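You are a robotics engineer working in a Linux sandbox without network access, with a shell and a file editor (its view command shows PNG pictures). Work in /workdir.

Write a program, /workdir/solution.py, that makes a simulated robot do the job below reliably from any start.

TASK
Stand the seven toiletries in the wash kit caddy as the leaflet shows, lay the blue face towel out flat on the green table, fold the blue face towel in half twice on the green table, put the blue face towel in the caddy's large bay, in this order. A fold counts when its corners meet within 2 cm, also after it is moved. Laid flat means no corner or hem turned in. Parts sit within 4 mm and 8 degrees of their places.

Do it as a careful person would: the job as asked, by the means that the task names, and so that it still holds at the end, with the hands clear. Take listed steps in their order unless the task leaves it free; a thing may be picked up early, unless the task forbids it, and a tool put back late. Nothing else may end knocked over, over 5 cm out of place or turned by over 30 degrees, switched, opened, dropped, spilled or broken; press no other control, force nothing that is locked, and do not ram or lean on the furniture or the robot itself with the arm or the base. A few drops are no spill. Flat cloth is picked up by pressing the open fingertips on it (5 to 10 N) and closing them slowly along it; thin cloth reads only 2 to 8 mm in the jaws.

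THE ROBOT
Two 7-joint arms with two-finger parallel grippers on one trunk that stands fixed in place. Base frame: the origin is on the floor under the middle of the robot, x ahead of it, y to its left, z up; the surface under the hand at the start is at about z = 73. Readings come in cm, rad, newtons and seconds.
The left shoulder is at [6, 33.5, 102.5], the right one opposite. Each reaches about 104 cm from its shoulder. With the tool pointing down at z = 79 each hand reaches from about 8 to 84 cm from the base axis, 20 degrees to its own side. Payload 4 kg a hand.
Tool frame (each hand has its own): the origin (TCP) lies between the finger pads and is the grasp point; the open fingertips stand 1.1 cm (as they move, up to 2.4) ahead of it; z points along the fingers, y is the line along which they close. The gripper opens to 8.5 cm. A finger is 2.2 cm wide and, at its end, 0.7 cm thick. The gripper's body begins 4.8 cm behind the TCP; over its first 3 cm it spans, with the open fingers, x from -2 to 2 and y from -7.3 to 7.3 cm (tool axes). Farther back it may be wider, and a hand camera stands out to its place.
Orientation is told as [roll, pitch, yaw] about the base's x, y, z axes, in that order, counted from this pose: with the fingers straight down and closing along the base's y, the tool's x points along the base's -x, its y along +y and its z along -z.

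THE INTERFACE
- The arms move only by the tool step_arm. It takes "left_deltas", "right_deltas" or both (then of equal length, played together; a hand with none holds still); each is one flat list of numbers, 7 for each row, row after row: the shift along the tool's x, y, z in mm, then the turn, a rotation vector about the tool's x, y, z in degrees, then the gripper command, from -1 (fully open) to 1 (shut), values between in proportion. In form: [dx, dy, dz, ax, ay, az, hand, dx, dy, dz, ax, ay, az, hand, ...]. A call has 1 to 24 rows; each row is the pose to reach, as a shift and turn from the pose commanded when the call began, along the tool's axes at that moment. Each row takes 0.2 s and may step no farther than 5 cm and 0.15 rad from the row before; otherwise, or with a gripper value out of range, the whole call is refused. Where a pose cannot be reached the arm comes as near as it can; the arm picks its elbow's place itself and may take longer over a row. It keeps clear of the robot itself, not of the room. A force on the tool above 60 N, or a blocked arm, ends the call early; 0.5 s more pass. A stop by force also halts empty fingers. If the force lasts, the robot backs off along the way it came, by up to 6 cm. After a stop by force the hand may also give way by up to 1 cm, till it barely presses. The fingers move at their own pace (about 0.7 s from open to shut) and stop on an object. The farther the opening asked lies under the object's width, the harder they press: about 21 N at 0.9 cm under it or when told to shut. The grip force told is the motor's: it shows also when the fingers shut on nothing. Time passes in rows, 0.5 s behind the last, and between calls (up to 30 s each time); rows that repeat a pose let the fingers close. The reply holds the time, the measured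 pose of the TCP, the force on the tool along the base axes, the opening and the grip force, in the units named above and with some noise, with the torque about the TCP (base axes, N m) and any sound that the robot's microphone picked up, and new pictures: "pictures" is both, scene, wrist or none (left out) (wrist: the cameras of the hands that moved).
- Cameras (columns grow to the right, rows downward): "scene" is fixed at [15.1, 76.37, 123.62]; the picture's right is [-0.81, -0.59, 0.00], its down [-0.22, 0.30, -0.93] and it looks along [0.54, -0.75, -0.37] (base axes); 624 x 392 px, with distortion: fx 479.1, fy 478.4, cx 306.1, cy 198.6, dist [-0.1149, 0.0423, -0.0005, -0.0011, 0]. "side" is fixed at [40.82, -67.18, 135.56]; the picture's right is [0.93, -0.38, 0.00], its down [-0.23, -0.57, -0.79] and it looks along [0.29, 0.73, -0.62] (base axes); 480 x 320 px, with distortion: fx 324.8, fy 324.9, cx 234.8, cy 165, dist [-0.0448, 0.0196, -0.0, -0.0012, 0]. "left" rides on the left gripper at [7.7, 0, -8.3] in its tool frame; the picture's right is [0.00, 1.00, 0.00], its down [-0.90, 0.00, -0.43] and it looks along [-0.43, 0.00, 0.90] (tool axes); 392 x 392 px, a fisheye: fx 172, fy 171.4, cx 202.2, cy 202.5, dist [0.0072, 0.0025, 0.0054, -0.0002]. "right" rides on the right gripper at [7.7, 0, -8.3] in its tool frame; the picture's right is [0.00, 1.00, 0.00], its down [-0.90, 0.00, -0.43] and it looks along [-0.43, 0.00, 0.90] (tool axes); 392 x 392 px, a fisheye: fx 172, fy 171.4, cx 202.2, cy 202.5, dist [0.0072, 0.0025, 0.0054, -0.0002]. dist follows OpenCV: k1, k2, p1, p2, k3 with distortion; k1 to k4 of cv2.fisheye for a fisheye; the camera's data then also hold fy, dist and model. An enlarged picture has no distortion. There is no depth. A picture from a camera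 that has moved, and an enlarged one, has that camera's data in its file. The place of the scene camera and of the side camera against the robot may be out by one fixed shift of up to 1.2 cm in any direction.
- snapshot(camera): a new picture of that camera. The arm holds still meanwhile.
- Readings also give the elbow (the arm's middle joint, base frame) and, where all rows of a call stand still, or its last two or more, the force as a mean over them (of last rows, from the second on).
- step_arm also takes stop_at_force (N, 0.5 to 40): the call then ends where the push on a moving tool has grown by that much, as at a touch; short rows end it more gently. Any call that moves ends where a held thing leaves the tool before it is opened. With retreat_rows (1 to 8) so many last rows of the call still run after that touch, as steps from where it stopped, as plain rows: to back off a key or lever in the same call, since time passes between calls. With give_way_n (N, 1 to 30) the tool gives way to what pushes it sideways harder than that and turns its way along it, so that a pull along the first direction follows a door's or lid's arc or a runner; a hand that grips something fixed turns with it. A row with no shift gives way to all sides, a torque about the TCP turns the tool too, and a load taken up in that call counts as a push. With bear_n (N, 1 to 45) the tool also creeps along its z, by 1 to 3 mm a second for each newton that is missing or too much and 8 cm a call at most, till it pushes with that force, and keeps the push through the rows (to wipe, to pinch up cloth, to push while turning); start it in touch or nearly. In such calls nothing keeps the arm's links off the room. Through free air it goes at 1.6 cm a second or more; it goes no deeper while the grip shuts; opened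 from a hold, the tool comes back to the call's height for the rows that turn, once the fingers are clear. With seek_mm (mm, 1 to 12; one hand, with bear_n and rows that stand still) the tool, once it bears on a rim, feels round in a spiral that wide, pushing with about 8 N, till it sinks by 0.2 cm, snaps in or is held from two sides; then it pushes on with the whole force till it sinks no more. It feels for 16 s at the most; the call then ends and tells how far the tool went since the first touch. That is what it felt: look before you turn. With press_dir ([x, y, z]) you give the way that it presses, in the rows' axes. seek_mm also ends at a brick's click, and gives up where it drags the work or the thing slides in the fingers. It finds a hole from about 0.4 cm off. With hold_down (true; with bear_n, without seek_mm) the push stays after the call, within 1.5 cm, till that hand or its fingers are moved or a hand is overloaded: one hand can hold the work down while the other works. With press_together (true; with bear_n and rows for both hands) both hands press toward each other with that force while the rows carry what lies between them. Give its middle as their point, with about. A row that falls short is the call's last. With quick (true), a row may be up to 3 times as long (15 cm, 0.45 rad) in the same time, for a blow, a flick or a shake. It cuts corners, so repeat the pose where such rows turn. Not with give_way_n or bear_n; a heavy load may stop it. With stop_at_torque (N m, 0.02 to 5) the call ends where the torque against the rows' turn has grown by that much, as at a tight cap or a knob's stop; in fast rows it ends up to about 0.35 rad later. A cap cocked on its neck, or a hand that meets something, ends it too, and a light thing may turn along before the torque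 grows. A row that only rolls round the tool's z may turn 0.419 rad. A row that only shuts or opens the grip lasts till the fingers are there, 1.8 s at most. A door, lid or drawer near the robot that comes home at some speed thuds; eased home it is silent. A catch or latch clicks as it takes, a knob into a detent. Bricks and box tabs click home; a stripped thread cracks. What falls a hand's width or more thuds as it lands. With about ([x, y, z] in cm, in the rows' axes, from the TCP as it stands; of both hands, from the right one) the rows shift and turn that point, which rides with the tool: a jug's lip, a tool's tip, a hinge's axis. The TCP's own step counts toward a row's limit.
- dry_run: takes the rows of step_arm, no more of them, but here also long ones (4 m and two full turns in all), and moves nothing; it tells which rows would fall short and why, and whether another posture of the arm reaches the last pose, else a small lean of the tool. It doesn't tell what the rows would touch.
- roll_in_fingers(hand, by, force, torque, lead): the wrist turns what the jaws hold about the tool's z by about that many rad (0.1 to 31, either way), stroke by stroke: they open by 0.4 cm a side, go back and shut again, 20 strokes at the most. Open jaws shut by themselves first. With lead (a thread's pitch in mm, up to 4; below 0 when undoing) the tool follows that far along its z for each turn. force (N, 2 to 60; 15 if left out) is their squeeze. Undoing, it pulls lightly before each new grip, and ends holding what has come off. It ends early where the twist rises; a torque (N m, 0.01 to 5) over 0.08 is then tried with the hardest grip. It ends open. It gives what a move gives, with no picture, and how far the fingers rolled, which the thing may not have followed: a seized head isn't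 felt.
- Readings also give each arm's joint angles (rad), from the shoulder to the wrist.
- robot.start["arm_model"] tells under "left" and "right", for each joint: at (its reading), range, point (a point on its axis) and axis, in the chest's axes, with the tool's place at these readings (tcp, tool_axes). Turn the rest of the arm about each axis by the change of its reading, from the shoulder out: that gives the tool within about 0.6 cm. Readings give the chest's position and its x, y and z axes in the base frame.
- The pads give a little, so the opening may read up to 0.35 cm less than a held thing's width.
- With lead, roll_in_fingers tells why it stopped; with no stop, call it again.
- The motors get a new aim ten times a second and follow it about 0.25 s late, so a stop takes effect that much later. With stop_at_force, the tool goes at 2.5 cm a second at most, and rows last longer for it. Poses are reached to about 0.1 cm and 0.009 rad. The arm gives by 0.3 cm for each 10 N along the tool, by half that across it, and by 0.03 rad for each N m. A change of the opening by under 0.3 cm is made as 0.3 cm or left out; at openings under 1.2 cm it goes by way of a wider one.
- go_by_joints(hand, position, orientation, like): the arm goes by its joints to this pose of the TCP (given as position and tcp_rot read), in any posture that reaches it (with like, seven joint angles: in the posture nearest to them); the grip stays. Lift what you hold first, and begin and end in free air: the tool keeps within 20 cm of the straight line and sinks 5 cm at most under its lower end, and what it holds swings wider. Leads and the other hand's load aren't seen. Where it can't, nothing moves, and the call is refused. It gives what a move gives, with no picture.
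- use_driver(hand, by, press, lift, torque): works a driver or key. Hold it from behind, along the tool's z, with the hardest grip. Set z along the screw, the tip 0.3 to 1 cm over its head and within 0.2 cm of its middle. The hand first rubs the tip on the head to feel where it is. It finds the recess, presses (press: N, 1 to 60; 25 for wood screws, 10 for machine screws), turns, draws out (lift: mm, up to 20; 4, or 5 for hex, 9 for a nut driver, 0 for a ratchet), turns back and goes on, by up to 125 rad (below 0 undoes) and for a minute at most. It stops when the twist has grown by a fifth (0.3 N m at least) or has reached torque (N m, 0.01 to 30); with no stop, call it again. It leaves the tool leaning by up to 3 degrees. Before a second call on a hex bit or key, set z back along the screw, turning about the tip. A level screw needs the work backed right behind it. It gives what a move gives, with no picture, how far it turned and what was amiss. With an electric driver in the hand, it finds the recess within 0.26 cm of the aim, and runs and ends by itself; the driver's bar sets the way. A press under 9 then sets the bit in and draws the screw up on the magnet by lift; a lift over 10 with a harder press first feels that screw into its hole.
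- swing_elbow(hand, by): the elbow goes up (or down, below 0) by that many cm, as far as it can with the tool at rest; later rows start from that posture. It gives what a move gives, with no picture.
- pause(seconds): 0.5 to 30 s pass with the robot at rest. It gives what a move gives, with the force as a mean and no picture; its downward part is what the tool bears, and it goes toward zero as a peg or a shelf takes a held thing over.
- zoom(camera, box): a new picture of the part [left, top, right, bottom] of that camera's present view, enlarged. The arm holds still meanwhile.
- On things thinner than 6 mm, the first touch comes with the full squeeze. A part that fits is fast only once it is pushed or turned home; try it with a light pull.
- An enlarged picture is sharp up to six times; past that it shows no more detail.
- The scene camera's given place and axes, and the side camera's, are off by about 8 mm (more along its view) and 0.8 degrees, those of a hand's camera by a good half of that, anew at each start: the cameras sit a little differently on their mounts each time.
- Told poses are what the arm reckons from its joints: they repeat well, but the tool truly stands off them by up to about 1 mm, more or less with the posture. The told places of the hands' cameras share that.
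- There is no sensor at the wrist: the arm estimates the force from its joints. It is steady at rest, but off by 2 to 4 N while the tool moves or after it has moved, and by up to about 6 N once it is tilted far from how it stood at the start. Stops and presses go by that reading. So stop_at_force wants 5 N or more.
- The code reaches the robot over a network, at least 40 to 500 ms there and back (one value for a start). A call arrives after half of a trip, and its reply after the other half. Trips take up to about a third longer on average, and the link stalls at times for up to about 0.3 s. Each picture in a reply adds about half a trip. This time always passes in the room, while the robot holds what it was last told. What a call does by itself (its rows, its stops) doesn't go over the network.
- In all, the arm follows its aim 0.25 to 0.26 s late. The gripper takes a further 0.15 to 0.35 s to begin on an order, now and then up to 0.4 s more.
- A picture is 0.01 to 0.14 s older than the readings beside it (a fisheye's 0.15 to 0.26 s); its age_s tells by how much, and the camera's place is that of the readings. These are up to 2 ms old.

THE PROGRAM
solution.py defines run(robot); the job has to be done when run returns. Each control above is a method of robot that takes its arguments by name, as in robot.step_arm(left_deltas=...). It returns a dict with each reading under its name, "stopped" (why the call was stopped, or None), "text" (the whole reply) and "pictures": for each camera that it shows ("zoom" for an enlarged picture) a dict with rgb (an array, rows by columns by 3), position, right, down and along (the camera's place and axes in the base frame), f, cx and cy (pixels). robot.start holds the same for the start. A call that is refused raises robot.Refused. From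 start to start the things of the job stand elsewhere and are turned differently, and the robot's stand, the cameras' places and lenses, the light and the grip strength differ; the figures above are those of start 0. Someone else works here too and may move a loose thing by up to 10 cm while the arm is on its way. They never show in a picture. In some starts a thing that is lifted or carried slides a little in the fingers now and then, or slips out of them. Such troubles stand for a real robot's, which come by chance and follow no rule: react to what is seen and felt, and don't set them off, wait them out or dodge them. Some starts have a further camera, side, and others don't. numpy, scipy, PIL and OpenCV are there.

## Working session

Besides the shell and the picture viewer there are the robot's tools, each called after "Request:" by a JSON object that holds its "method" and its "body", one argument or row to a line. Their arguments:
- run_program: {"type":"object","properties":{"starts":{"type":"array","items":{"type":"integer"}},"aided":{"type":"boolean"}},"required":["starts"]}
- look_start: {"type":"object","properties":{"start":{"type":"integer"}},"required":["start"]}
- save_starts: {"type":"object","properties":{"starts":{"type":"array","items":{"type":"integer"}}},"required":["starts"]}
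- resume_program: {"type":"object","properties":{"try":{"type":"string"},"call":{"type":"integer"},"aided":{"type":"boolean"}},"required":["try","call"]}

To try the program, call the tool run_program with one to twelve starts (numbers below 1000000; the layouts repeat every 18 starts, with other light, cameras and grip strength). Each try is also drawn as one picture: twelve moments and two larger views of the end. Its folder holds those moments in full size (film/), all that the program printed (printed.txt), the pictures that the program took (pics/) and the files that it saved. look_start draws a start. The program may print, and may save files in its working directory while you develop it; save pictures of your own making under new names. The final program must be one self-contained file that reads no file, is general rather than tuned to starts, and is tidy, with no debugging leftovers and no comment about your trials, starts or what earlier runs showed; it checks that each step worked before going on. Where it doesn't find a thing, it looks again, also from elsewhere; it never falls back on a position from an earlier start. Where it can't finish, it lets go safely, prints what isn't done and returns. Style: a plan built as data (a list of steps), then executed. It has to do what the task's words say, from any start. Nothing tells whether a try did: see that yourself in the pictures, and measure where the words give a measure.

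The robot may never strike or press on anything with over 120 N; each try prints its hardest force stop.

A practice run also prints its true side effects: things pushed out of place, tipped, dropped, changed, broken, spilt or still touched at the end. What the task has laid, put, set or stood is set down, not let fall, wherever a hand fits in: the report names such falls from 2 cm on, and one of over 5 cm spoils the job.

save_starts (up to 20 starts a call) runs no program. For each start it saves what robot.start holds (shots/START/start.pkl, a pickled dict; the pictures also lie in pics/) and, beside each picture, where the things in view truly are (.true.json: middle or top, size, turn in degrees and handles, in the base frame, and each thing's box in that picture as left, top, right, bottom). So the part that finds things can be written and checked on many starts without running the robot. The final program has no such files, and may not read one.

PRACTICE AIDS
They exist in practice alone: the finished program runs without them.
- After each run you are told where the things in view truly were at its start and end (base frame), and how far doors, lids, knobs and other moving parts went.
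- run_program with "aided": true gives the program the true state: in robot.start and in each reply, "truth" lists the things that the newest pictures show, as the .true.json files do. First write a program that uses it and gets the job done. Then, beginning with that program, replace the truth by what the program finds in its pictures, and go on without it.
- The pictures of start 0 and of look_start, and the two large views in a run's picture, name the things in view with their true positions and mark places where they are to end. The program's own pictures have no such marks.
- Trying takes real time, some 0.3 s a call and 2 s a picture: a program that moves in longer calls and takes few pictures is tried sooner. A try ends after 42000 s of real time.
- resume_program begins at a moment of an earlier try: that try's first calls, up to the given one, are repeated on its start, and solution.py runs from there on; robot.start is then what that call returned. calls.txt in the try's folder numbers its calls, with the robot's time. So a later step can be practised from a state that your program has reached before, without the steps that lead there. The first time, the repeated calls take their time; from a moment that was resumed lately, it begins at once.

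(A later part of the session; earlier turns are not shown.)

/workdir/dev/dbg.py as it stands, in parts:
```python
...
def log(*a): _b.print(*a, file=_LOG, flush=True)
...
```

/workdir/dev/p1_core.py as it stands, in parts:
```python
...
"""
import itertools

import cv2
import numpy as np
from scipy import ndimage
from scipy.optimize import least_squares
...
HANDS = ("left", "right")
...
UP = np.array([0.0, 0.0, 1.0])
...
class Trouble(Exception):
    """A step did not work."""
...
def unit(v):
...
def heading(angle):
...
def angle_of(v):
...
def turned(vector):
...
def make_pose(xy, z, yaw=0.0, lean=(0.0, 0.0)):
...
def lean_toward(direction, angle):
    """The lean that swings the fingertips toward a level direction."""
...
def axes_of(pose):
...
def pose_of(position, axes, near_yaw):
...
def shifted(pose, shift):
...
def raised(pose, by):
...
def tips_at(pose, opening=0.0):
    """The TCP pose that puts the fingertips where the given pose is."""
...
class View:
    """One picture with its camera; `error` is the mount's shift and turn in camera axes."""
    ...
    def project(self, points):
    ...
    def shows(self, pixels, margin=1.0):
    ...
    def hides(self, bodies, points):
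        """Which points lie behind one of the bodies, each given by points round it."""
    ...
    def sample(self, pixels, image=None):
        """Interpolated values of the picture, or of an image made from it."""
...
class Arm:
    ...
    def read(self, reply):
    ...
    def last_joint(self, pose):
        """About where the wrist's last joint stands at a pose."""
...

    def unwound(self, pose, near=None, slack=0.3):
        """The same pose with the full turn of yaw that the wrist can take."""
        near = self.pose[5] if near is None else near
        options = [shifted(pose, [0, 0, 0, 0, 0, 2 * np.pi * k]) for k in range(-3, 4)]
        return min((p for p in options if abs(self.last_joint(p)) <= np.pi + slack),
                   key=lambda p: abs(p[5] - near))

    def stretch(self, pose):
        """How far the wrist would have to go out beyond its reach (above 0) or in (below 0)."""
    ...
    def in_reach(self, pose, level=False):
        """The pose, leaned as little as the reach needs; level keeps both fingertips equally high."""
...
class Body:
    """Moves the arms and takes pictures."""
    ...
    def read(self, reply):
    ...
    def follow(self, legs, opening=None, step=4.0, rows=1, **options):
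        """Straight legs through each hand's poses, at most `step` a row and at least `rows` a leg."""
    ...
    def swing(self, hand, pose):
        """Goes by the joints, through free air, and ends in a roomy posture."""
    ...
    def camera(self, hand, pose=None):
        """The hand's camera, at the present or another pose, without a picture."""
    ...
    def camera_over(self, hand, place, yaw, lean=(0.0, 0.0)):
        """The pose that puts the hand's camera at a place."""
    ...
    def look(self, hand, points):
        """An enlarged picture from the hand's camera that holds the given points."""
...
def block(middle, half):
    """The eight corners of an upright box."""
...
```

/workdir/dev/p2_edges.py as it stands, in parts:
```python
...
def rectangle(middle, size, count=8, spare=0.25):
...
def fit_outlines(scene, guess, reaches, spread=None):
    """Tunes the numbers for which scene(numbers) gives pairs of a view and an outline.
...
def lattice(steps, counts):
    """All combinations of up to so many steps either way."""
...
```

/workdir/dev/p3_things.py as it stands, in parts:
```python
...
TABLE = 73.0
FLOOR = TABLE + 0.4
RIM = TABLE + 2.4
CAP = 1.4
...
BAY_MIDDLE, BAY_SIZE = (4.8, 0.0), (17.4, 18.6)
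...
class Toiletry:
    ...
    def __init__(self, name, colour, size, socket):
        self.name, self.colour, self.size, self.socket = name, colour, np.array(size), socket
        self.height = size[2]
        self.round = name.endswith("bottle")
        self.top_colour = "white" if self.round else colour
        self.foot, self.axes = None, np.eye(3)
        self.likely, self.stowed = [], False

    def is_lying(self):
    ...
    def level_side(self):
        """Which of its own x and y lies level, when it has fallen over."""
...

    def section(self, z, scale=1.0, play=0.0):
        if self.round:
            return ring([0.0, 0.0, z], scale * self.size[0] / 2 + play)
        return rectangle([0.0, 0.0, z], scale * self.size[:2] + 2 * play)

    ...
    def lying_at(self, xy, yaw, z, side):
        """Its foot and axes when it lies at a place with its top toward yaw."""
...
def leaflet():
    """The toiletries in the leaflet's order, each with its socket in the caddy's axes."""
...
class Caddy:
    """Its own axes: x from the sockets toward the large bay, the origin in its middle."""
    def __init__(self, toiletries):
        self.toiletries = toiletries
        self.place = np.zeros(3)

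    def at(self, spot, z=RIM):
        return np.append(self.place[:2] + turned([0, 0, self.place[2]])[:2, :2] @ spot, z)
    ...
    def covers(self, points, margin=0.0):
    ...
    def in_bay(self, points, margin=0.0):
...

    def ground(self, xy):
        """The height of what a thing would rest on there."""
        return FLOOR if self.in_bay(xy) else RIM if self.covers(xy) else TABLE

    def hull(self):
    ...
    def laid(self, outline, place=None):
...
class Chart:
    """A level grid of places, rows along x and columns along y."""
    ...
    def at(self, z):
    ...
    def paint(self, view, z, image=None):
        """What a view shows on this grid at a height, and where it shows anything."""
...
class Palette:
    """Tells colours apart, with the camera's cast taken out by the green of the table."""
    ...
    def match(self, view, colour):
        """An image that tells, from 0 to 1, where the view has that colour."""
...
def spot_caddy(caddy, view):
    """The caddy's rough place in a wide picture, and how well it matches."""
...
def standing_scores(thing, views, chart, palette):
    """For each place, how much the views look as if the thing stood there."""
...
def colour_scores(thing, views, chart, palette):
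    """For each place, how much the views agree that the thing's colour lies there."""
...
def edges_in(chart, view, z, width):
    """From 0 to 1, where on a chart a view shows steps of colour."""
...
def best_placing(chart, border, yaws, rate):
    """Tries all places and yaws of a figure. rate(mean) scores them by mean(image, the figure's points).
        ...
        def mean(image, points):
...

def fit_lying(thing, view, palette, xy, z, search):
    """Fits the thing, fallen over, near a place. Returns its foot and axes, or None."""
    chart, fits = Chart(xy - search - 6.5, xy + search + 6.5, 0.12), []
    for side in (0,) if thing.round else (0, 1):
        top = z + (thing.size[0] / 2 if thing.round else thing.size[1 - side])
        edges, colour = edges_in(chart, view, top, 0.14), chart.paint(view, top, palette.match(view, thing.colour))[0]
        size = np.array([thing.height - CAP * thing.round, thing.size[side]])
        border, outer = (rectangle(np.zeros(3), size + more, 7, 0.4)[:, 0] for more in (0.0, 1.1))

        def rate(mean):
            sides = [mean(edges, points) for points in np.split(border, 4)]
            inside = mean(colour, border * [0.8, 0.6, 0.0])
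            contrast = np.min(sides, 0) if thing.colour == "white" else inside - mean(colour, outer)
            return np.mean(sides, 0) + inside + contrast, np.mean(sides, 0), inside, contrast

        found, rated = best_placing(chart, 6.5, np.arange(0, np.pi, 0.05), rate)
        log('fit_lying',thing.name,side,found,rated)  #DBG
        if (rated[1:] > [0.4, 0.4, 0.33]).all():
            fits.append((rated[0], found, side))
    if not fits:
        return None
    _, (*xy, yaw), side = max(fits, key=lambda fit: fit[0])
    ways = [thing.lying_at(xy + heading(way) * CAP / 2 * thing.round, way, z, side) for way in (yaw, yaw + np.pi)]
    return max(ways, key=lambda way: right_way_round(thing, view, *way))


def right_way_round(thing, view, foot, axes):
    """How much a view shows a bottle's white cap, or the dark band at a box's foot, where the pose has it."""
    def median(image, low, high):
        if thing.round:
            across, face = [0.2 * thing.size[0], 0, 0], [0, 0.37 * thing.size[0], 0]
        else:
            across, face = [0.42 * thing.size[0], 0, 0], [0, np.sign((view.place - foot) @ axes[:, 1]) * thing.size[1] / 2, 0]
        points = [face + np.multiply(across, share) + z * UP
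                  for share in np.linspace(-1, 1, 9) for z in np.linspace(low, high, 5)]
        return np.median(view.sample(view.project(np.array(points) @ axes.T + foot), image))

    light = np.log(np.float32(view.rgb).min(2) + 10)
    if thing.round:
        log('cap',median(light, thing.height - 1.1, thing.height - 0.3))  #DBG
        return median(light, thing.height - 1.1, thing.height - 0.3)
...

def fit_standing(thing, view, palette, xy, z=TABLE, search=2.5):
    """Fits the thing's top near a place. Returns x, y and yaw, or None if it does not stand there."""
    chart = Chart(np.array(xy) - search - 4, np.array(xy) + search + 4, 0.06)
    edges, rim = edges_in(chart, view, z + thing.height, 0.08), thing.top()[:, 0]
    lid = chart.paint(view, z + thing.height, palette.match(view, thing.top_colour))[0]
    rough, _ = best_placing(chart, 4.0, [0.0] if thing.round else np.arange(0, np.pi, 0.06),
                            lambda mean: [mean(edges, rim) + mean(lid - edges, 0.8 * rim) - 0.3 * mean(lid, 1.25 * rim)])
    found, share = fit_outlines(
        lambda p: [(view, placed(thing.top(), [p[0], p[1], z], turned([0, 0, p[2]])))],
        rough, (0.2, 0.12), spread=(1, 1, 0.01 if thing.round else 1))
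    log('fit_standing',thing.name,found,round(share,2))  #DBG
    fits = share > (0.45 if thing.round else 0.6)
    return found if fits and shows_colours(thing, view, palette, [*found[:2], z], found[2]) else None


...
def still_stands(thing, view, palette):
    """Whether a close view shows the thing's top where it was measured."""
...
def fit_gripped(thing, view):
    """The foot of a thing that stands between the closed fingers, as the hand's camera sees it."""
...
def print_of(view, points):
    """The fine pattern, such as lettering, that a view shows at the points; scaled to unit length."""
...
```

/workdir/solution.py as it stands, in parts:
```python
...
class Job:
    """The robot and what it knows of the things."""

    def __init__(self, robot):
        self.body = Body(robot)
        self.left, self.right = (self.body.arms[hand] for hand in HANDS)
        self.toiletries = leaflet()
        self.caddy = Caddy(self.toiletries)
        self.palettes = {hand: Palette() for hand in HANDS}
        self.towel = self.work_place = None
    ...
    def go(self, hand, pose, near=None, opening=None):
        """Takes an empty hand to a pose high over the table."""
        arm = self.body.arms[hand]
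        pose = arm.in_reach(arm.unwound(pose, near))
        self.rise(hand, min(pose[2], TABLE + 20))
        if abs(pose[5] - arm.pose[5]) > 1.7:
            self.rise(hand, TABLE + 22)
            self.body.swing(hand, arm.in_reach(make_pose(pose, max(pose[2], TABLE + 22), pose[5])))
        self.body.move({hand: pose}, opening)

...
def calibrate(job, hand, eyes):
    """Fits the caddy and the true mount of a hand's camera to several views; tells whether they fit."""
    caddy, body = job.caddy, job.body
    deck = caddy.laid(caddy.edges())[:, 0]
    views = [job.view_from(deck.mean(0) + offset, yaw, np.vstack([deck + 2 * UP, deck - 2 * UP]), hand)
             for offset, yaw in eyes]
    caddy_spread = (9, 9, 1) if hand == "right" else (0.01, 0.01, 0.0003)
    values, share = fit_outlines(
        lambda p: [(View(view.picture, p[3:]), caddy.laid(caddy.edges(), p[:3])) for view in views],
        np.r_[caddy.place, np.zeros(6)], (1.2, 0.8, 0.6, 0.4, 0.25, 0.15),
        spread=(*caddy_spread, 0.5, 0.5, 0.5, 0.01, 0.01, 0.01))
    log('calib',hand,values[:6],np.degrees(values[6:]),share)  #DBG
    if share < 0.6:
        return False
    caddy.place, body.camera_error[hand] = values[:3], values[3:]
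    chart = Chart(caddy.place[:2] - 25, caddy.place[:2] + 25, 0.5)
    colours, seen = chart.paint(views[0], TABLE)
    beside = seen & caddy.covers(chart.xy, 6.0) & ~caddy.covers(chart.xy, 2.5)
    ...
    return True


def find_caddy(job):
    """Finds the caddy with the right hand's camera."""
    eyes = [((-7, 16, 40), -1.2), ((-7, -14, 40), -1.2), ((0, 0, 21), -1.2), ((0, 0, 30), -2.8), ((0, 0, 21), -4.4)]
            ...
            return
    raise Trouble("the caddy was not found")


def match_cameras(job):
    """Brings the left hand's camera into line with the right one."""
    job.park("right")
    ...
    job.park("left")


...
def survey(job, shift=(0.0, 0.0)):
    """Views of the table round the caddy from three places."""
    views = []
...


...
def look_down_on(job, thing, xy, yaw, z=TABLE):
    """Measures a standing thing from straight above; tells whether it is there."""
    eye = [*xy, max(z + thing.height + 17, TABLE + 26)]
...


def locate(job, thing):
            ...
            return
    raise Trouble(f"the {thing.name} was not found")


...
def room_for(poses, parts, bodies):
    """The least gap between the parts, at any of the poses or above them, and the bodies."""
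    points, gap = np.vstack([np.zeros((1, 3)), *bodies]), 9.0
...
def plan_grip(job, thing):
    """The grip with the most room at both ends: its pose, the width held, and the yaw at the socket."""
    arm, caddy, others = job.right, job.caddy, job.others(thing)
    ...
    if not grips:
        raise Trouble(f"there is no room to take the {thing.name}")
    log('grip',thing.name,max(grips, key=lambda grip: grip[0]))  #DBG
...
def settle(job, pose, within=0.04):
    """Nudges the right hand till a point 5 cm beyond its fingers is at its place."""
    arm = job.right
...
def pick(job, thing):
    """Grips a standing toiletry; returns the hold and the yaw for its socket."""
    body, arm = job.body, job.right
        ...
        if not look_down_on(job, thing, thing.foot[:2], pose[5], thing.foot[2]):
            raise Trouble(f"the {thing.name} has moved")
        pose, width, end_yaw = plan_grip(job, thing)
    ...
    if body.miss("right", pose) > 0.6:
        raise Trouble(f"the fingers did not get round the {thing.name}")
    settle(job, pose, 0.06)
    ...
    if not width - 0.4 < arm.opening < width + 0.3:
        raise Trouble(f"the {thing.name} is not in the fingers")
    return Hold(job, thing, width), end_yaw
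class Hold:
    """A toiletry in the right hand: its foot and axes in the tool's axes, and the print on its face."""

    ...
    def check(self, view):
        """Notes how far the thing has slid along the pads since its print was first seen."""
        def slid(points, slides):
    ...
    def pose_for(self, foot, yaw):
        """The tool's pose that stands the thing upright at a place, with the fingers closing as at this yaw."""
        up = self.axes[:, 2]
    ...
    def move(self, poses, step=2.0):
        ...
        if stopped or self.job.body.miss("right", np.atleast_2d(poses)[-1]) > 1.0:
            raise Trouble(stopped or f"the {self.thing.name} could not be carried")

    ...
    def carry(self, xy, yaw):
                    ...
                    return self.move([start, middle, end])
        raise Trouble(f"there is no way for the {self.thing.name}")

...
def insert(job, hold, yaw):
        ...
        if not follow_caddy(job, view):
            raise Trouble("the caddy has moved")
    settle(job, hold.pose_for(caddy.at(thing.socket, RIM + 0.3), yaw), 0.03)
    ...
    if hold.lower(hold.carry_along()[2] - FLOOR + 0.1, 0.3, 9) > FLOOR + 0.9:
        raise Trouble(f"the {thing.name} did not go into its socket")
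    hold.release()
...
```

```bash
cd /workdir; python3 - <<'EOF'
import re
def sub(path, old, new, count=1):
    s=open(path).read(); assert old in s, (path, old[:60]); open(path,'w').write(s.replace(old,new,count))
p='dev/p1_core.py'
sub(p,'''import itertools
''','''import itertools
from collections import Counter, namedtuple
from contextlib import suppress
from functools import partial
''')
sub(p,'''    def unwound(self, pose''','''    def is_twisted(self):
        """Whether the posture leaves the upper arm or the forearm little room to turn."""
        return np.abs(self.joints[[0, 2, 4]]).max() > 2.4 or (self.joints[1] < 0 and abs(self.joints[0]) > 1.5)

    def unwound(self, pose''')
p='dev/p3_things.py'
sub(p,'''        self.likely, self.stowed = [], False
''','''        self.likely, self.patches, self.stowed = [], [], False
''')
sub(p,'''    def section(self, z, scale''','''    def lying_width(self):
        return self.size[0 if self.round else self.level_side()]

    def section(self, z, scale''')
sub(p,'''        self.place = np.zeros(3)

''','''        self.place, self.known = np.zeros(3), False

    def set_at(self, place):
        """Notes a new place for it and for what stands in it."""
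        self.place, self.known = place, True
        for thing in self.toiletries:
            if thing.stowed:
                thing.stand(self.at(thing.socket), place[2] + np.pi / 2, FLOOR)

''')
sub(p,'''    def ground(self, xy):
        """The height of what a thing would rest on there."""
        return FLOOR if self.in_bay(xy) else RIM if self.covers(xy) else TABLE
''','''    def levels(self, xy):
        """The heights at which a thing might rest there."""
        return [FLOOR] if self.in_bay(xy) else [RIM, FLOOR] if self.covers(xy) else [TABLE]
''')
s=open(p).read()
a=s.index('def fit_lying'); b=s.index('def fit_standing')
s=s[:a]+'''def fit_lying(thing, view, palette, xy, z, search):
    """Fits the thing, fallen over, near a place. Returns its foot and axes either way round, or None."""
    chart, fits = Chart(xy - search - 6.5, xy + search + 6.5, 0.12), []
    for side in (0,) if thing.round else (0, 1):
        top = z + (thing.size[0] / 2 if thing.round else thing.size[1 - side])
        edges, colour = edges_in(chart, view, top, 0.14), chart.paint(view, top, palette.match(view, thing.colour))[0]
        size = np.array([thing.height - CAP * thing.round, thing.size[side]])
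        border, outer = (rectangle(np.zeros(3), size + more, 7, 0.4)[:, 0] for more in (0.0, 1.1))

        def rate(mean):
            sides = [mean(edges, points) for points in np.split(border, 4)]
            inside = mean(colour, border * [0.8, 0.6, 0.0])
            contrast = np.min(sides, 0) if thing.colour == "white" else inside - mean(colour, outer)
            return np.mean(sides, 0) + inside + contrast, np.mean(sides, 0), inside, contrast

        found, rated = best_placing(chart, 6.5, np.arange(0, np.pi, 0.05), rate)
        log('fit_lying',thing.name,side,found,rated)  #DBG
        if (rated[1:] > [0.4, 0.5, 0.33]).all():
            fits.append((rated[0], found, side))
    if not fits:
        return None
    _, (*xy, yaw), side = max(fits, key=lambda fit: fit[0])
    return [thing.lying_at(xy + heading(way) * CAP / 2 * thing.round, way, z, side) for way in (yaw, yaw + np.pi)]


def right_way_round(thing, view, way):
    """How much a view shows a bottle's white cap, or the dark band at a box's foot, where a pose has it."""
    foot, axes = way
    toward_eye = np.sign((view.place - foot) @ axes[:, 1])

    def light(channel, low, high, half_width, depth):
        points = [(x, toward_eye * depth, z)
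                  for x in np.linspace(-half_width, half_width, 9) for z in np.linspace(low, high, 5)]
        return np.log(np.median(channel(view.sample(view.project(np.array(points) @ axes.T + foot)), 1)) + 10)

    if thing.round:
        return light(np.min, thing.height - 1.1, thing.height - 0.3, 0.2 * thing.size[0], 0.37 * thing.size[0])
    face = 0.42 * thing.size[0], thing.size[1] / 2
    return light(np.max, 2.1, 2.9, *face) - light(np.max, 0.25, 0.9, *face)


'''+s[b:]
open(p,'w').write(s)
EOF
cat > dev/p4_toiletries.py <<'EOF'


# ---------------------------------------------------------------- looking round

PARKED = make_pose((35.0, 52.0), 103.0, 0.9)


class Job:
    """The robot and what it knows of the things."""

    def __init__(self, robot):
        self.body = Body(robot)
        self.left, self.right = (self.body.arms[hand] for hand in HANDS)
        self.toiletries = leaflet()
        self.caddy = Caddy(self.toiletries)
        self.palettes = {hand: Palette() for hand in HANDS}
        self.hold = self.towel = self.work_place = None
        self.tries = Counter()

    def rise(self, hand, z):
        arm = self.body.arms[hand]
        if arm.pose[2] < z - 0.5:
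            self.body.move({hand: arm.in_reach(make_pose(arm.pose, z, arm.pose[5]))}, within=2.0)

    def go(self, hand, pose, near=None, opening=None):
        """Takes an empty hand to a pose high over the table."""
        arm = self.body.arms[hand]
        pose = arm.in_reach(arm.unwound(pose, near))
        self.rise(hand, min(pose[2], TABLE + 20))
        if abs(pose[5] - arm.pose[5]) > 1.7 or arm.is_twisted():
            self.rise(hand, TABLE + 22)
            self.body.swing(hand, arm.in_reach(make_pose(pose, max(pose[2], TABLE + 22), pose[5])))
        self.body.move({hand: pose}, opening)

    def park(self, hand):
        arm = self.body.arms[hand]
        self.rise(hand, PARKED[2] - 6)
        self.body.swing(hand, arm.unwound(PARKED * [1, arm.side, 1, 1, 1, arm.side], near=0.0))

    def others(self, thing=None):
        return [other.hull() for other in self.toiletries if other is not thing and other.foot is not None]

    def view_from(self, place, yaw, points, hand="right"):
        self.go(hand, self.body.camera_over(hand, place, yaw))
        return self.body.look(hand, points)


def calibrate(job, hand, eyes):
    """Fits the caddy and the true mount of a hand's camera to several views; tells whether they fit."""
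    caddy, body = job.caddy, job.body
    deck = caddy.laid(caddy.edges())[:, 0]
    views = [job.view_from(deck.mean(0) + offset, yaw, np.vstack([deck + 2 * UP, deck - 2 * UP]), hand)
             for offset, yaw in eyes]
    caddy_spread = (9, 9, 1) if hand == "right" else (0.01, 0.01, 0.0003)
    values, share = fit_outlines(
        lambda p: [(View(view.picture, p[3:]), caddy.laid(caddy.edges(), p[:3])) for view in views],
        np.r_[caddy.place, np.zeros(6)], (1.2, 0.8, 0.6, 0.4, 0.25, 0.15),
        spread=(*caddy_spread, 0.5, 0.5, 0.5, 0.01, 0.01, 0.01))
    log('calib',hand,values[:6],np.degrees(values[6:]),share)  #DBG
    if share < 0.6:
        return False
    caddy.set_at(values[:3])
    body.camera_error[hand] = values[3:]
    chart = Chart(caddy.place[:2] - 25, caddy.place[:2] + 25, 0.5)
    colours, seen = chart.paint(views[0], TABLE)
    beside = seen & caddy.covers(chart.xy, 6.0) & ~caddy.covers(chart.xy, 2.5)
    greenish = beside & (colours[..., 1] > 1.1 * colours[..., 0]) & (colours[..., 1] > 0.95 * colours[..., 2])
    job.palettes[hand] = Palette(np.median(colours[greenish], 0))
    return True


def caddy_sightings(job):
    """Looks for the caddy from one place after another, and notes its rough place each time it shows."""
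    for place in ((50, -22, 116), (44, -42, 114), (48, 4, 114), (36, -16, 118)):
        view = job.view_from(place, -1.0, block([place[0] + 8, place[1], TABLE], [28, 28, 0]))
        found, score = spot_caddy(job.caddy, view)
        log('spot',found,score)  #DBG
        if score > 0.25:
            job.caddy.set_at(found)
            job.caddy.known = False
            yield found


def find_caddy(job):
    """Finds the caddy with the right hand's camera."""
    job.park("left")
    eyes = [((-7, 16, 40), -1.2), ((-7, -14, 40), -1.2), ((0, 0, 21), -1.2), ((0, 0, 30), -2.8), ((0, 0, 21), -4.4)]
    if not any(calibrate(job, "right", eyes) for _ in caddy_sightings(job)):
        raise Trouble("the caddy was not found")


def match_cameras(job):
    """Brings the left hand's camera into line with the right one."""
    job.park("right")
    matched = calibrate(job, "left", [((0, 20, 36), 3.1), ((0, 8, 32), 4.2), ((0, 12, 22), 3.1), ((0, 6, 28), 1.9)])
    job.park("left")
    if not matched:
        refind_caddy(job)
        raise Trouble("the left hand's camera did not see the caddy in its place")


def follow_caddy(job, view, reaches=(0.3, 0.15)):
    """Refits the caddy in a view of the right hand; tells whether nothing speaks against its place."""
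    caddy, arm = job.caddy, job.right
    gripper = [block([0, 0, -low - 2], [front, half, 2]) @ arm.axes.T + arm.pose[:3]
               for _, front, half, low in gripper_parts(arm.opening)[:3]]
    edges = caddy.edges()
    points = caddy.laid(edges)[:, 0]
    edges = edges[view.shows(view.project(points), 8) & ~view.hides(job.others() + gripper, points)]
    if len(edges) < 6:
        return True
    spread = reaches[0] * np.array([0.33, 0.33, 0.007]) * (1.0 if len(edges) >= 30 else 0.2)
    place, share = fit_outlines(lambda p: [(view, caddy.laid(edges, p))], caddy.place, reaches, spread)
    log('caddy',place-caddy.place,round(share,2),len(edges))  #DBG
    if share > 0.45:
        caddy.set_at(place)
    return share > 0.35 or len(edges) < 30


def refind_caddy(job):
    """Measures the caddy anew, and searches for it if it has been moved."""
    def lies_there():
        deck = job.caddy.laid(job.caddy.edges())[:, 0]
        view = job.view_from(deck.mean(0) + 30 * UP, -1.57, block(deck.mean(0), [9, 13, 0]))
        return follow_caddy(job, view, (1.2, 0.8, 0.5, 0.25, 0.15))

    job.caddy.known = lies_there() or any(lies_there() for _ in caddy_sightings(job))
    if not job.caddy.known:
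        raise Trouble("the caddy was not found")


def survey(job, shift):
    """Views of the table round the caddy from three places."""
    views = []
    for offset in ((-14, -14), (-19, 4), (-17, 24)):
        place = job.caddy.place[:2] + offset + shift
        place[0] = np.clip(place[0], 36, 54)
        views.append(job.view_from([*place, TABLE + 41], -1.57, block([place[0] + 4, place[1], RIM], [27, 23, 0])))
    return views


def find_toiletries(job, shift):
    """Notes for each toiletry that is not stowed where it is likely to stand, and where its colour shows."""
    views, caddy, palette = survey(job, shift), job.caddy, job.palettes["right"]
    chart = Chart(caddy.place[:2] - [46, 34], caddy.place[:2] + [15, 54], 0.25)
    beside_caddy = ~caddy.covers(chart.xy, 0.5)
    free = beside_caddy.copy()
    for thing in sorted(job.toiletries, key=lambda thing: thing.colour == "white"):
        if thing.stowed:
            continue
        peaks = list(chart.peaks(standing_scores(thing, views, chart, palette) * free, 3, 4.5))
        log('peaks',thing.name,np.array([[*p,s] for p,s in peaks]).ravel())  #DBG
        thing.likely = [xy for xy, score in peaks if score > max(0.05, 0.3 * peaks[0][1])]
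        if thing.foot is not None:
            near = np.linalg.norm(chart.xy - thing.foot[:2], axis=2) < 25
            scores = colour_scores(thing, views, chart, palette) * near * (beside_caddy | (thing.colour != "white"))
            thing.patches = [xy for xy, score in chart.peaks(scores, 2, 7.0) if score > 0.2]
        if thing.likely:
            thing.stand(thing.likely[0])
            free &= np.linalg.norm(chart.xy - thing.likely[0], axis=2) > 2.4


def look_down_on(job, thing, xy, z):
    """Measures a standing thing from straight above; tells whether it is there."""
    eye = [*xy, max(z + thing.height + 17, TABLE + 26)]
    view = job.view_from(eye, job.right.pose[5], block([*xy, z + thing.height], [4.5, 4.5, 0.5]))
    found = fit_standing(thing, view, job.palettes["right"], xy, z)
    if found is not None:
        thing.stand(found[:2], found[2], z)
    return found is not None


def look_round(job, thing, xy):
    """Searches round a place for a thing that stands or has fallen over; tells whether it is there."""
    def view_of(spot, half, aside=0.0):
        return job.view_from([*(spot + aside), TABLE + 30], job.right.pose[5], block([*spot, RIM], [half, half, 1]))

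    caddy, palette, view = job.caddy, job.palettes["right"], view_of(xy, 14)
    for z in (FLOOR, RIM) if caddy.covers(xy, 5.0) else (TABLE,):
        found = fit_standing(thing, view, palette, xy, z, search=5.0)
        if found is not None and any(look_down_on(job, thing, found[:2], level) for level in caddy.levels(found[:2])):
            return True
    for search in (7.0, 2.0):
        ways = fit_lying(thing, view, palette, xy, caddy.levels(xy)[0], search)
        if ways is None:
            return False
        thing.foot, thing.axes = ways[0]
        xy, sideways = thing.middle()[:2], thing.axes[:2, 1]
        view = view_of(xy, 8.5, 9.0 * sideways * -np.sign(sideways[0]) * (search < 7.0))
    log('way round',[round(float(right_way_round(thing, view, w)),2) for w in ways])  #DBG
    thing.foot, thing.axes = max(ways, key=partial(right_way_round, thing, view))
    lying_log(thing)  #DBG
    return True


def locate(job, thing):
    """Measures where the thing stands or lies, first where it is thought to be."""
    for shift in (None, (0, 0), (7, 9), (-6, -9)):
        if shift is not None:
            find_toiletries(job, shift)
        if (any(look_down_on(job, thing, xy, TABLE) for xy in thing.likely)
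                or any(look_round(job, thing, xy) for xy in thing.patches)):
            thing.likely, thing.patches = [], [thing.middle()[:2]]
            return
    raise Trouble(f"the {thing.name} was not found")


# ---------------------------------------------------------------- holding a toiletry

def gripper_parts(opening):
    """Fingers, knuckles, body, camera and wrist: from and to along the tool's x, half width, lowest point."""
    return [(-1.1, 1.1, opening / 2 + 1.3, -2.4), (-1.7, 1.7, opening / 2 + 3.3, 1.7),
            (-2.0, 2.0, max(7.0, opening / 2 + 4.0), 3.5), (2.0, 10.5, 3.0, 6.5), (-4.5, 4.5, 4.5, 10.0)]


def room_for(poses, parts, bodies):
    """The least gap between the parts, at any of the poses or above them, and the bodies."""
    points, gap = np.vstack([np.zeros((1, 3)), *bodies]), 9.0
    for pose in poses:
        x, y, z = ((points - pose[:3]) @ axes_of(pose)).T
        for back, front, half, low in parts:
            beyond = np.maximum([np.maximum(back - x, x - front), np.abs(y) - half, low + z], 0)
            gap = min(gap, np.sqrt((beyond ** 2).sum(0).min()))
    return gap


def settle(job, pose, within):
    """Nudges the right hand till a point 5 cm beyond its fingers is at its place."""
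    arm = job.right
    for _ in range(4):
        miss = arm.pose[:3] + 5 * arm.axes[:, 2] - pose[:3] - 5 * axes_of(pose)[:, 2]
        if np.linalg.norm(miss[:2]) < within and job.body.miss("right", pose) < 0.25:
            break
        job.body.follow({"right": pose}, rows=2)


def take(job, thing, pose, width):
    """Lowers the open fingers round a thing and shuts them just enough to hold it."""
    body, arm = job.body, job.right
    body.follow({"right": pose}, step=0.5, stop_at_force=10)
    if body.miss("right", pose) > 0.6:
        raise Trouble(f"the fingers did not get round the {thing.name}")
    settle(job, pose, 0.06)
    body.grip(["right"], width - 0.6, rows=3)
    if thing.is_lying() and arm.opening < width - 0.4 and width > thing.size[1]:
        width = thing.size[1]
        body.grip(["right"], width - 0.6, rows=3)
    job.hold = Hold(job, thing, max(width, arm.opening))
    if not width - 0.4 < arm.opening < thing.size[0 if thing.is_lying() or width > thing.size[1] else 1] + 0.3:
        job.hold.release()
        raise Trouble(f"the {thing.name} is not in the fingers")
    return job.hold


class Hold:
    """A toiletry in the right hand: its foot and axes in the tool's axes, and the print on its face."""

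    def __init__(self, job, thing, width):
        self.job, self.arm, self.thing, self.width = job, job.right, thing, width
        self.taken_at, self.face, self.pattern = self.arm.pose, None, None
        self.note()

    def note(self):
        self.foot = (self.thing.foot - self.arm.pose[:3]) @ self.arm.axes
        self.axes = self.arm.axes.T @ self.thing.axes

    def study(self):
        """Measures how a standing thing sits in the fingers."""
        view = self.picture()
        if self.in_sight(view):
            self.thing.foot = fit_gripped(self.thing, view)
        self.note()
        self.face = (self.face_in(view) - self.arm.pose[:3]) @ self.arm.axes
        log('gripped',self.foot,self.in_sight(view))  #DBG
        self.check(view)

    def picture(self, also=()):
        hull = self.thing.hull()
        return self.job.body.look("right", [*(hull + (hull - hull.mean(0)) * 0.25), *also])

    def face_in(self, view):
        thing = self.thing
        return thing.face((view.place - thing.foot) @ thing.axes) @ thing.axes.T + thing.foot

    def in_sight(self, view):
        nearer = [hull for hull in self.job.others(self.thing)
                  if (hull.mean(0) - self.thing.foot) @ self.arm.axes[:, 0] > 1]
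        return view.hides(nearer, self.face_in(view)).mean() < 0.15

    def carry_along(self):
        """Brings the thing's noted place up to date with the hand's; returns the height of its lowest point."""
        thing = self.thing
        thing.foot, thing.axes = self.arm.pose[:3] + self.arm.axes @ self.foot, self.arm.axes @ self.axes
        thing.likely, thing.patches = [], [thing.middle()[:2]]
        if self.arm.opening < self.width - 0.4:
            raise Trouble(f"the {thing.name} slipped out of the fingers")
        return thing.hull()[:, 2].min()

    def check(self, view):
        """Notes how far the thing has slid along the pads since its print was first seen."""
        def slid(points, slides):
            turns = turned(np.multiply.outer(slides[..., 2], [0.0, 1.0, 0.0]))
            return points @ np.swapaxes(turns, -1, -2) + (slides[..., :2] @ np.eye(3)[[0, 2]])[..., None, :]

        def seen(points):
            return print_of(view, points @ self.arm.axes.T + self.arm.pose[:3])

        if not self.in_sight(view):
            return
        if self.pattern is None:
            self.pattern = seen(self.face)
            return
        best = np.array([0.0, 1.3, 0.0])
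        for steps, counts, skip in (((0.12, 0.1, 0.03), (9, 20, 5), 4), ((0.04, 0.04, 0.008), (4, 4, 4), 2),
                                    ((0.015, 0.015, 0.003), (3, 3, 3), 2)):
            slides, pattern = best + lattice(steps, counts), unit(self.pattern[::skip])
            scores = seen(slid(self.face[::skip], slides)) @ pattern
            best = slides[np.argmax(scores - np.abs(slides) @ [0.08, 0.05, 0.8])]
        log('slide',best*[1,1,57.3],round(scores.max(),2),round(seen(self.face[::skip]) @ pattern,2))  #DBG
        if scores.max() > max(0.5, seen(self.face[::skip]) @ pattern + 0.2):
            self.foot, self.face = slid(self.foot[None], best)[0], slid(self.face, best)
            self.axes = turned([0.0, best[2], 0.0]) @ self.axes
            self.carry_along()
            log('SLID',self.foot)  #DBG

    def pose_to(self, foot, axes, near_yaw):
        """The tool's pose that gives the thing this foot and these axes."""
        tool = axes @ self.axes.T
        return pose_of(foot - tool @ self.foot, tool, near_yaw)

    def pose_for(self, foot, yaw):
        """The tool's pose that stands the thing upright at a place, with the fingers closing as at this yaw."""
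        up = self.axes[:, 2]
        across = unit(np.array([0.0, 1.0, 0.0]) - up[1] * up)
        return self.pose_to(foot, turned([0.0, 0.0, yaw]) @ np.array([np.cross(across, up), across, up]) @ self.axes, yaw)

    def move(self, poses, step=2.0):
        stopped = self.job.body.follow({"right": poses}, step=step)
        drop_now(self)  #DBG
        self.carry_along()
        if stopped or self.job.body.miss("right", np.atleast_2d(poses)[-1]) > 1.0:
            raise Trouble(stopped or f"the {self.thing.name} could not be carried")

    def lower(self, z, step, force):
        """Lowers the thing to a height, or till it bears on something; returns the height that it came to."""
        self.job.body.follow({"right": raised(self.arm.pose, z - self.carry_along())}, step=step, stop_at_force=force)
        return self.carry_along()

    def carry(self, goal, least=RIM + 3.0):
        """Carries the thing, no higher than is needed, to above a pose of the tool."""
        def at_height(pose, z):
            return raised(pose, z - pose[2] - (hull @ axes_of(pose)[2]).min())

        low, others = self.carry_along(), self.job.others(self.thing)
        here, hull = self.arm.pose[:2], (self.thing.hull() - self.arm.pose[:3]) @ self.arm.axes
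        parts = gripper_parts(self.width) + [(hull[:, 0].min(), hull[:, 0].max(), self.width / 2, -hull[:, 2].max())]
        detours = sorted(((here + goal[:2]) / 2 + shift for shift in lattice((4.0, 4.0), (4, 4))),
                         key=lambda via: np.linalg.norm(via - here) + np.linalg.norm(via - goal[:2]))
        detours = [via for via in detours
                   if (via > np.minimum(here, goal[:2]) - 0.1).all() and via[0] < max(here[0], goal[0]) + 4]
        for z in np.maximum(least, TABLE + np.array([0.0, 8.6, 10.2, 12.0])):
            start, end = at_height(self.arm.pose, max(z, low)), at_height(goal, z)
            need = 0.8 * min(1.2, room_for([start, end], parts, others))
            for via in detours[:25]:
                middle = np.append(via, (start + end)[2:] / 2)
                way = [*np.linspace(start, middle, 16), *np.linspace(middle, end, 16)]
                if all(room_for([pose], parts, others) > need for pose in way):
                    log('carry',z,via)  #DBG
                    return self.move([start, middle, end])
        raise Trouble(f"there is no way for the {self.thing.name}")

    def release(self):
        body, arm = self.job.body, self.arm
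        body.grip(["right"], self.width + 0.7, rows=2)
        self.job.hold = None
        body.move({"right": arm.in_reach(raised(arm.pose, 6.5), level=True)}, step=1.5)

    def set_down(self):
        """Lowers the thing onto what is under it, and lets go."""
        self.lower(self.job.caddy.levels(self.thing.middle())[-1] - 0.1, 0.3, 9)
        self.release()

    def put_aside(self):
        """Sets the thing down in the large bay, or where it was taken, and lets go in any case."""
        caddy, pose = self.job.caddy, self.arm.pose
        with suppress(Trouble):
            self.carry(np.r_[caddy.at(SPARE_SPOT)[:2], pose[2:]] if caddy.known else self.taken_at, RIM + 4.5)
        try:
            self.set_down()
        except Trouble:
            self.release()


# ---------------------------------------------------------------- setting a fallen toiletry upright

SPARE_SPOT = (2.5, 0.0)
LOW_LEAN = 0.96


def grip_across(job, thing, shift=np.zeros(3)):
    """The grip from above on a lying thing that has the most room: that room, and its pose."""
    arm, width, along = job.right, thing.lying_width(), thing.axes[:, 2]
    bodies, grips = job.others(thing) + [job.caddy.hull()], []
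    for offset, half_turns in itertools.product((0.0, -1.0, 1.0, -2.0, 2.0), (0, 1)):
        tips = make_pose(thing.middle() + shift + offset * along, thing.hull()[:, 2].min() + 0.3,
                         angle_of(along) + np.pi * half_turns)
        tips[3:5] = arm.in_reach(raised(tips, 2.4), level=True)[3:5]
        pose = arm.unwound(tips_at(raised(tips, 1.1 * np.linalg.norm(tips[3:5])), width), -np.pi / 2, slack=0.0)
        room = room_for([pose], gripper_parts(width + 0.6), bodies)
        grips.append((min(room, 0.6) - 0.03 * abs(offset) - 0.01 * abs(arm.last_joint(pose)), room, pose))
    return max(grips, key=lambda grip: grip[0])[1:]


def draw_clear(job, thing):
    """Presses the fingertips on a lying thing and draws it a little way out to where there is more room."""
    body, arm, along = job.body, job.right, thing.axes[:, 2]
    way = max((np.cross(UP, along), np.cross(along, UP), along, -along),
              key=lambda way: grip_across(job, thing, 1.6 * way)[0])
    tips = make_pose(thing.middle() - 0.8 * way, thing.hull()[:, 2].max(), angle_of(along) + np.pi / 2)
    poses = [arm.unwound(tips_at(shifted(tips, [0, 0, 0, 0, 0, turn]), 1.5), slack=0.0) for turn in (0, np.pi)]
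    room, pose = max(((room_for([pose, shifted(pose, 3.2 * way)], gripper_parts(1.5), job.others(thing)), pose)
                      for pose in poses), key=lambda option: option[0])
    if room < 0.1:
        raise Trouble(f"there is no room to take the {thing.name}")
    job.go("right", raised(pose, 12.0), pose[5], 1.5)
    pose = arm.in_reach(pose)
    body.move({"right": raised(pose, 2.0)}, step=2.0)
    body.follow({"right": raised(pose, 0.1)}, step=0.4, stop_at_force=10)
    body.follow({"right": arm.pose}, rows=2, bear_n=6)
    body.follow({"right": shifted(arm.pose, 3.2 * way)}, step=0.3, bear_n=6)
    body.move({"right": arm.in_reach(raised(arm.pose, 10.0))}, step=1.5, within=2.0)


def low_grips(job, thing, foot, axes):
    """A slanted grip near the top of a thing that lies in the bay, and the pose that then stands it there.

    Returns the room for both, and the two poses.
    """
    arm, along, width = job.right, axes[:, 2], thing.lying_width()
    grip = make_pose(foot + (thing.height - 2.0) * along, FLOOR + 2.7, angle_of(along), lean_toward(-along, LOW_LEAN))
    grip = arm.unwound(grip, -np.pi / 2, slack=0.0)
    stand = make_pose(grip[:3] - 2.0 * along, FLOOR + thing.height - 2.0,
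                      grip[5] + np.pi * np.sign(arm.side * arm.last_joint(grip)), lean_toward(-along, np.pi / 2 - LOW_LEAN))
    room = room_for([grip, stand], gripper_parts(width + 1.2), job.others(thing) + [job.caddy.hull()])
    return room - abs(arm.stretch(grip)) - abs(arm.stretch(raised(stand, 4.0))), grip, stand


def lay_in_bay(job, thing):
    """Lays a fallen thing in the large bay, turned so that the slanted grip has room."""
    caddy, arm = job.caddy, job.right
    room, pose = grip_across(job, thing)
    log('across',room,pose)  #DBG
    if room < 0.1:
        return draw_clear(job, thing)
    width = thing.lying_width()
    job.go("right", raised(pose, 12.0), pose[5], width + min(0.6 + room, 2.0))
    job.body.move({"right": raised(pose, 4.5)}, step=2.0)
    hold, options = take(job, thing, pose, width), []
    for spot, yaw in itertools.product(lattice((2.0, 1.5), (2, 1)) + BAY_MIDDLE, (1.6, 1.85, 2.1, 2.35)):
        for top_toward in caddy.place[2] + np.array([yaw, -yaw]):
            turn = top_toward - angle_of(thing.axes[:, 2])
            axes = turned([0.0, 0.0, turn]) @ thing.axes
            foot = caddy.at(spot, FLOOR + thing.foot[2] - thing.hull()[:, 2].min()) - axes[:, 2] * thing.height / 2
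            goal = arm.unwound(hold.pose_to(foot, axes, pose[5] + turn), slack=0.0)
            room = min(low_grips(job, thing, foot, axes)[0],
                       room_for([goal], gripper_parts(width + 1.0), job.others(thing) + [caddy.hull()]))
            options.append((min(room, 1.5) - abs(arm.stretch(raised(goal, 6.0))) - 0.1 * abs(goal[5] - pose[5]), goal))
    log('lay',max(options, key=lambda option: option[0]))  #DBG
    hold.carry(max(options, key=lambda option: option[0])[1], RIM + 1.5)
    hold.set_down()


def set_upright(job, thing):
    """One step toward standing a fallen thing up: out of a tight spot, into the bay, or onto its foot."""
    room, grip, stand = low_grips(job, thing, thing.foot, thing.axes)
    log('low',room,grip,stand)  #DBG
    if room < 0.3 or not job.caddy.in_bay(thing.hull(), 0.3).all():
        return lay_in_bay(job, thing)
    width = thing.lying_width()
    job.go("right", make_pose(grip, TABLE + 22, grip[5]), grip[5], width + 1.4)
    job.body.move({"right": [raised(grip, 15.0), raised(grip, 4.0)]}, step=2.0)
    hold = take(job, thing, grip, width)
    stand = raised(hold.pose_for(np.append(stand[:2], FLOOR), stand[5]), 3.5)
    hold.move([raised(grip, stand[2] - grip[2]), stand])
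    hold.set_down()


# ---------------------------------------------------------------- standing the toiletries in the caddy

def plan_grip(job, thing):
    """The grip with the most room at both ends: its pose, the width held, and the yaw at the socket."""
    arm, caddy, others = job.right, job.caddy, job.others(thing)
    own_yaw = angle_of(thing.axes[:, 0])
    if thing.round:
        ways = [(yaw, thing.size[0], -1.5 * np.pi, 0.0) for yaw in np.arange(-np.pi, np.pi, 0.13)]
    else:
        ways = [(own_yaw + np.pi * k + turn, thing.size[side], end, 0.35 * side)
                for k in (0, 1) for side, turn, end in ((0, np.pi / 2, 0.0), (1, 0.0, -1.5 * np.pi))]
    grips = []
    for yaw, width, end_yaw, cost in ways:
        end_yaw += caddy.place[2]
        for depth in (2.7, 2.0) if thing.round else (2.7, 1.7, 0.7, -0.2):
            pose = arm.unwound(make_pose(thing.foot, thing.foot[2] + thing.height - depth, yaw), end_yaw, slack=0.0)
            pose = arm.in_reach(pose, level=True)
            lean = turned([0, 0, end_yaw - pose[5]])[:2, :2] @ pose[3:5]
            end = make_pose(caddy.at(thing.socket), FLOOR + thing.height - depth, end_yaw, lean)
            room = min(room_for([pose], gripper_parts(width + 1.0), others + [caddy.hull() - 0.15 * UP]),
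                       1.5 * room_for([end], gripper_parts(width + 0.7), others))
            in_sight = room_for([pose], [(2.0, 6.0, 0.5, -1.0)], others) > 0.5
            merit = (min(room, 0.9) + 0.1 * min(room, 2) + 0.1 * depth + 0.15 * in_sight - cost
                     - 0.07 * abs(pose[5] - end_yaw) - 2 * np.linalg.norm(lean))
            if room > 0.1 and arm.stretch(pose) == 0:
                grips.append((merit, pose, width, end_yaw))
    if not grips:
        raise Trouble(f"there is no room to take the {thing.name}")
    log('grip',thing.name,max(grips, key=lambda grip: grip[0]))  #DBG
    return max(grips, key=lambda grip: grip[0])[1:]


def pick(job, thing):
    """Grips a standing toiletry; returns the hold and the yaw for its socket."""
    body, arm = job.body, job.right
    pose, width, end_yaw = plan_grip(job, thing)
    if abs(pose[5] - arm.pose[5]) > 0.7:
        job.go("right", body.camera_over("right", [*thing.foot[:2], body.camera("right").place[2]], pose[5]), pose[5])
        if not look_down_on(job, thing, thing.foot[:2], thing.foot[2]):
            raise Trouble(f"the {thing.name} has moved")
        pose, width, end_yaw = plan_grip(job, thing)
    hover = raised(pose, thing.foot[2] + thing.height + 3.2 - pose[2])
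    body.move({"right": [arm.in_reach(raised(hover, 4.0)), arm.in_reach(hover)]}, width + 1.0)
    view = body.look("right", block(thing.foot + UP * (thing.height - 1), [3.2, 3.2, 2.0]))
    if not still_stands(thing, view, job.palettes["right"]):
        raise Trouble(f"the {thing.name} has moved")
    hold = take(job, thing, pose, width)
    hold.study()
    return hold, end_yaw


def insert(job, hold, yaw):
    """Brings the held thing over its socket, with two looks at both, and slides it in."""
    thing, caddy = hold.thing, job.caddy

    def over_socket(gap):
        return hold.pose_for(caddy.at(thing.socket, RIM + gap), yaw)

    hold.carry(over_socket(0.0))
    for gap in (3.0, 0.7):
        job.body.follow({"right": over_socket(gap)}, step=0.5, stop_at_force=12)
        if hold.carry_along() > RIM + gap + 0.6:
            raise Trouble(f"the {thing.name} met something above its socket")
        settle(job, over_socket(gap), 0.1)
        view = hold.picture(block(caddy.at(thing.socket), [5.5, 5.5, 0]))
        hold.carry_along()
        hold.check(view)
        if not follow_caddy(job, view):
            caddy.known = False
            raise Trouble("the caddy has moved")
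    settle(job, over_socket(0.3), 0.03)
    if hold.lower(RIM - 0.7, 0.15, 7) > RIM - 0.4:
        log('SEEK',thing.foot-caddy.at(thing.socket),job.right.force)  #DBG
        job.body.follow({"right": job.right.pose}, rows=4, bear_n=10, seek_mm=4)
    log('entered',hold.carry_along()-RIM,job.right.force)  #DBG
    if hold.lower(FLOOR - 0.1, 0.3, 9) > FLOOR + 0.9:
        raise Trouble(f"the {thing.name} did not go into its socket")
    hold.release()


def in_socket(job, thing):
    return np.linalg.norm(thing.foot - job.caddy.at(thing.socket, FLOOR)) < 0.4 and not thing.is_lying()


def stand_in_caddy(thing, job):
    if not job.caddy.known:
        refind_caddy(job)
    for _ in range(6):
        locate(job, thing)
        if not thing.is_lying():
            return None if in_socket(job, thing) else insert(job, *pick(job, thing))
        set_upright(job, thing)
    raise Trouble(f"the {thing.name} could not be set upright")


def is_stowed(thing, job):
    thing.stowed = look_down_on(job, thing, job.caddy.at(thing.socket)[:2], FLOOR) and in_socket(job, thing)
    log('stowed',thing.name,thing.stowed)  #DBG
    return thing.stowed
EOF
cat dev/tf.py; python3 dev/tf.py 013; cat dev/ts.py
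```

```text
# towel states in the towel's own frame: tf.py run
import sys,glob,re,numpy as np
def nums(s): return np.array([float(x) for x in re.findall(r'-?\d+\.?\d*',s)])
def f(a): return ','.join(f'{x:4.1f}' for x in a)
for r in sorted(glob.glob('/workdir/runs/'+sys.argv[1]+'*')):
    s=int(r.split('start')[1]); R=None; out=[]
    for l in open(r+'/log.txt'):
        if l.startswith('VARIANT'): out.append(l[8:].strip().replace(' ','='))
        if not l.startswith('TOWEL'): continue
        m=re.search(r'c2 \[(.*?)\] d0 \[(.*?)\] d1 \[(.*?)\] d3 \[(.*?)\] top (\S+) open (\S+).*hands \[(.*?)\] \[(.*?)\]',l); c2,d0,d1,d3,hl,hr=[nums(m[i]) for i in (1,2,3,4,7,8)]
        if 'fold_away' in l or 'lay_out' in l:
            a=np.arctan2(d3[1],d3[0])-np.pi/2; R=np.array([[np.cos(a),np.sin(a),0],[-np.sin(a),np.cos(a),0],[0,0,1]])
        if R is None: continue
        t='h' if 'hang' in l else ''
        if 'lay_out' in l: out=[f'a{np.degrees(a):.1f}']; base=c2; continue
        if 'fold_away' in l: out.append(f'{t}F1 a{np.degrees(a):.1f} m[{f((R@(c2-base))[:2])}] L[{f(R@(d0-d3))}] R[{f(R@d1)}]'+(f' hands[{f((R@(hl-d3))[:2])}][{f((R@hr)[:2])}]' if t else '')); base=c2
        elif 'fold_across' in l: out.append(f'{t}F2 m[{f((R@(c2-base))[:2])}] 0[{f(R@d0)}] 1[{f(R@d1)}] 3[{f(R@d3)}]'+(f' hand[{f((R@hl)[:2])}]' if t else '')); base=c2
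    print('==',s,' '.join(o if o[:2] not in('hF',) else '\n  '+o for o in out))
== 198 a6.6 
  hF1 a7.0 m[ 0.2,-0.0] L[-3.1,-0.6, 1.2] R[-3.4,-1.2, 1.1] hands[-3.0,-2.3][-3.9, 0.1] sweep1=0 F1 a7.6 m[ 0.4,-0.1] L[ 0.1,-0.7, 1.1] R[ 0.1,-1.3, 1.0] 
  hF2 m[ 0.1,-0.0] 0[-0.3, 4.0, 5.7] 1[ 0.1,-1.3, 0.9] 3[-1.5, 4.6, 4.3] hand[-4.9, 4.2] F2 m[-0.3,-0.5] 0[ 0.5,-0.7, 1.4] 1[ 0.1,-1.2, 0.6] 3[ 0.1, 0.8, 2.3] back3=6.5 w3=7.0 sweep3=0
== 199 a-2.0 
  hF1 a0.6 m[ 0.6, 0.3] L[-2.5,-0.9, 1.2] R[-3.2,-0.7, 2.6] hands[-2.3,-2.5][-3.3, 0.7] sweep1=0 F1 a0.2 m[ 0.1,-0.0] L[ 1.1,-1.3, 1.2] R[-1.5,-1.4, 0.3] 
  hF2 m[ 0.0, 0.1] 0[-1.8, 3.9, 4.7] 1[-1.4,-1.3, 0.3] 3[-3.5, 5.6, 2.5] hand[-5.5, 4.1] F2 m[-0.0,-0.1] 0[-2.0,-1.0, 1.6] 1[-1.6,-1.4, 0.3] 3[-3.7,-0.1, 2.2] back3=6.5 w3=6.0 sweep3=0
== 200 a-4.1 
  hF1 a-2.8 m[-0.2,-0.2] L[-2.3,-1.2, 1.2] R[-3.0,-0.7, 2.7] hands[-2.2,-2.4][-3.0, 0.8] sweep1=0 F1 a-3.5 m[ 0.1,-0.1] L[ 0.9,-1.3, 1.1] R[-1.1,-1.5, 0.2] 
  hF2 m[ 0.1, 0.5] 0[-0.4, 2.1, 4.8] 1[-1.1,-1.4, 0.3] 3[-2.0, 6.3, 2.2] hand[-5.5, 4.2] F2 m[ 0.0, 0.0] 0[-0.2,-0.2, 1.5] 1[-1.1,-1.5, 0.2] 3[-0.9, 0.3, 2.4] back3=4.5 w3=7.0 sweep3=2.5
== 201 a-6.1 
  hF1 a-5.3 m[ 0.4, 0.0] L[-3.3,-0.9, 2.0] R[-3.6,-1.2, 1.4] hands[-2.9,-2.5][-3.3, 0.7] sweep1=2.0 F1 a-5.1 m[ 0.1,-0.1] L[ 0.5,-0.8, 0.9] R[-0.5,-1.1, 1.2] 
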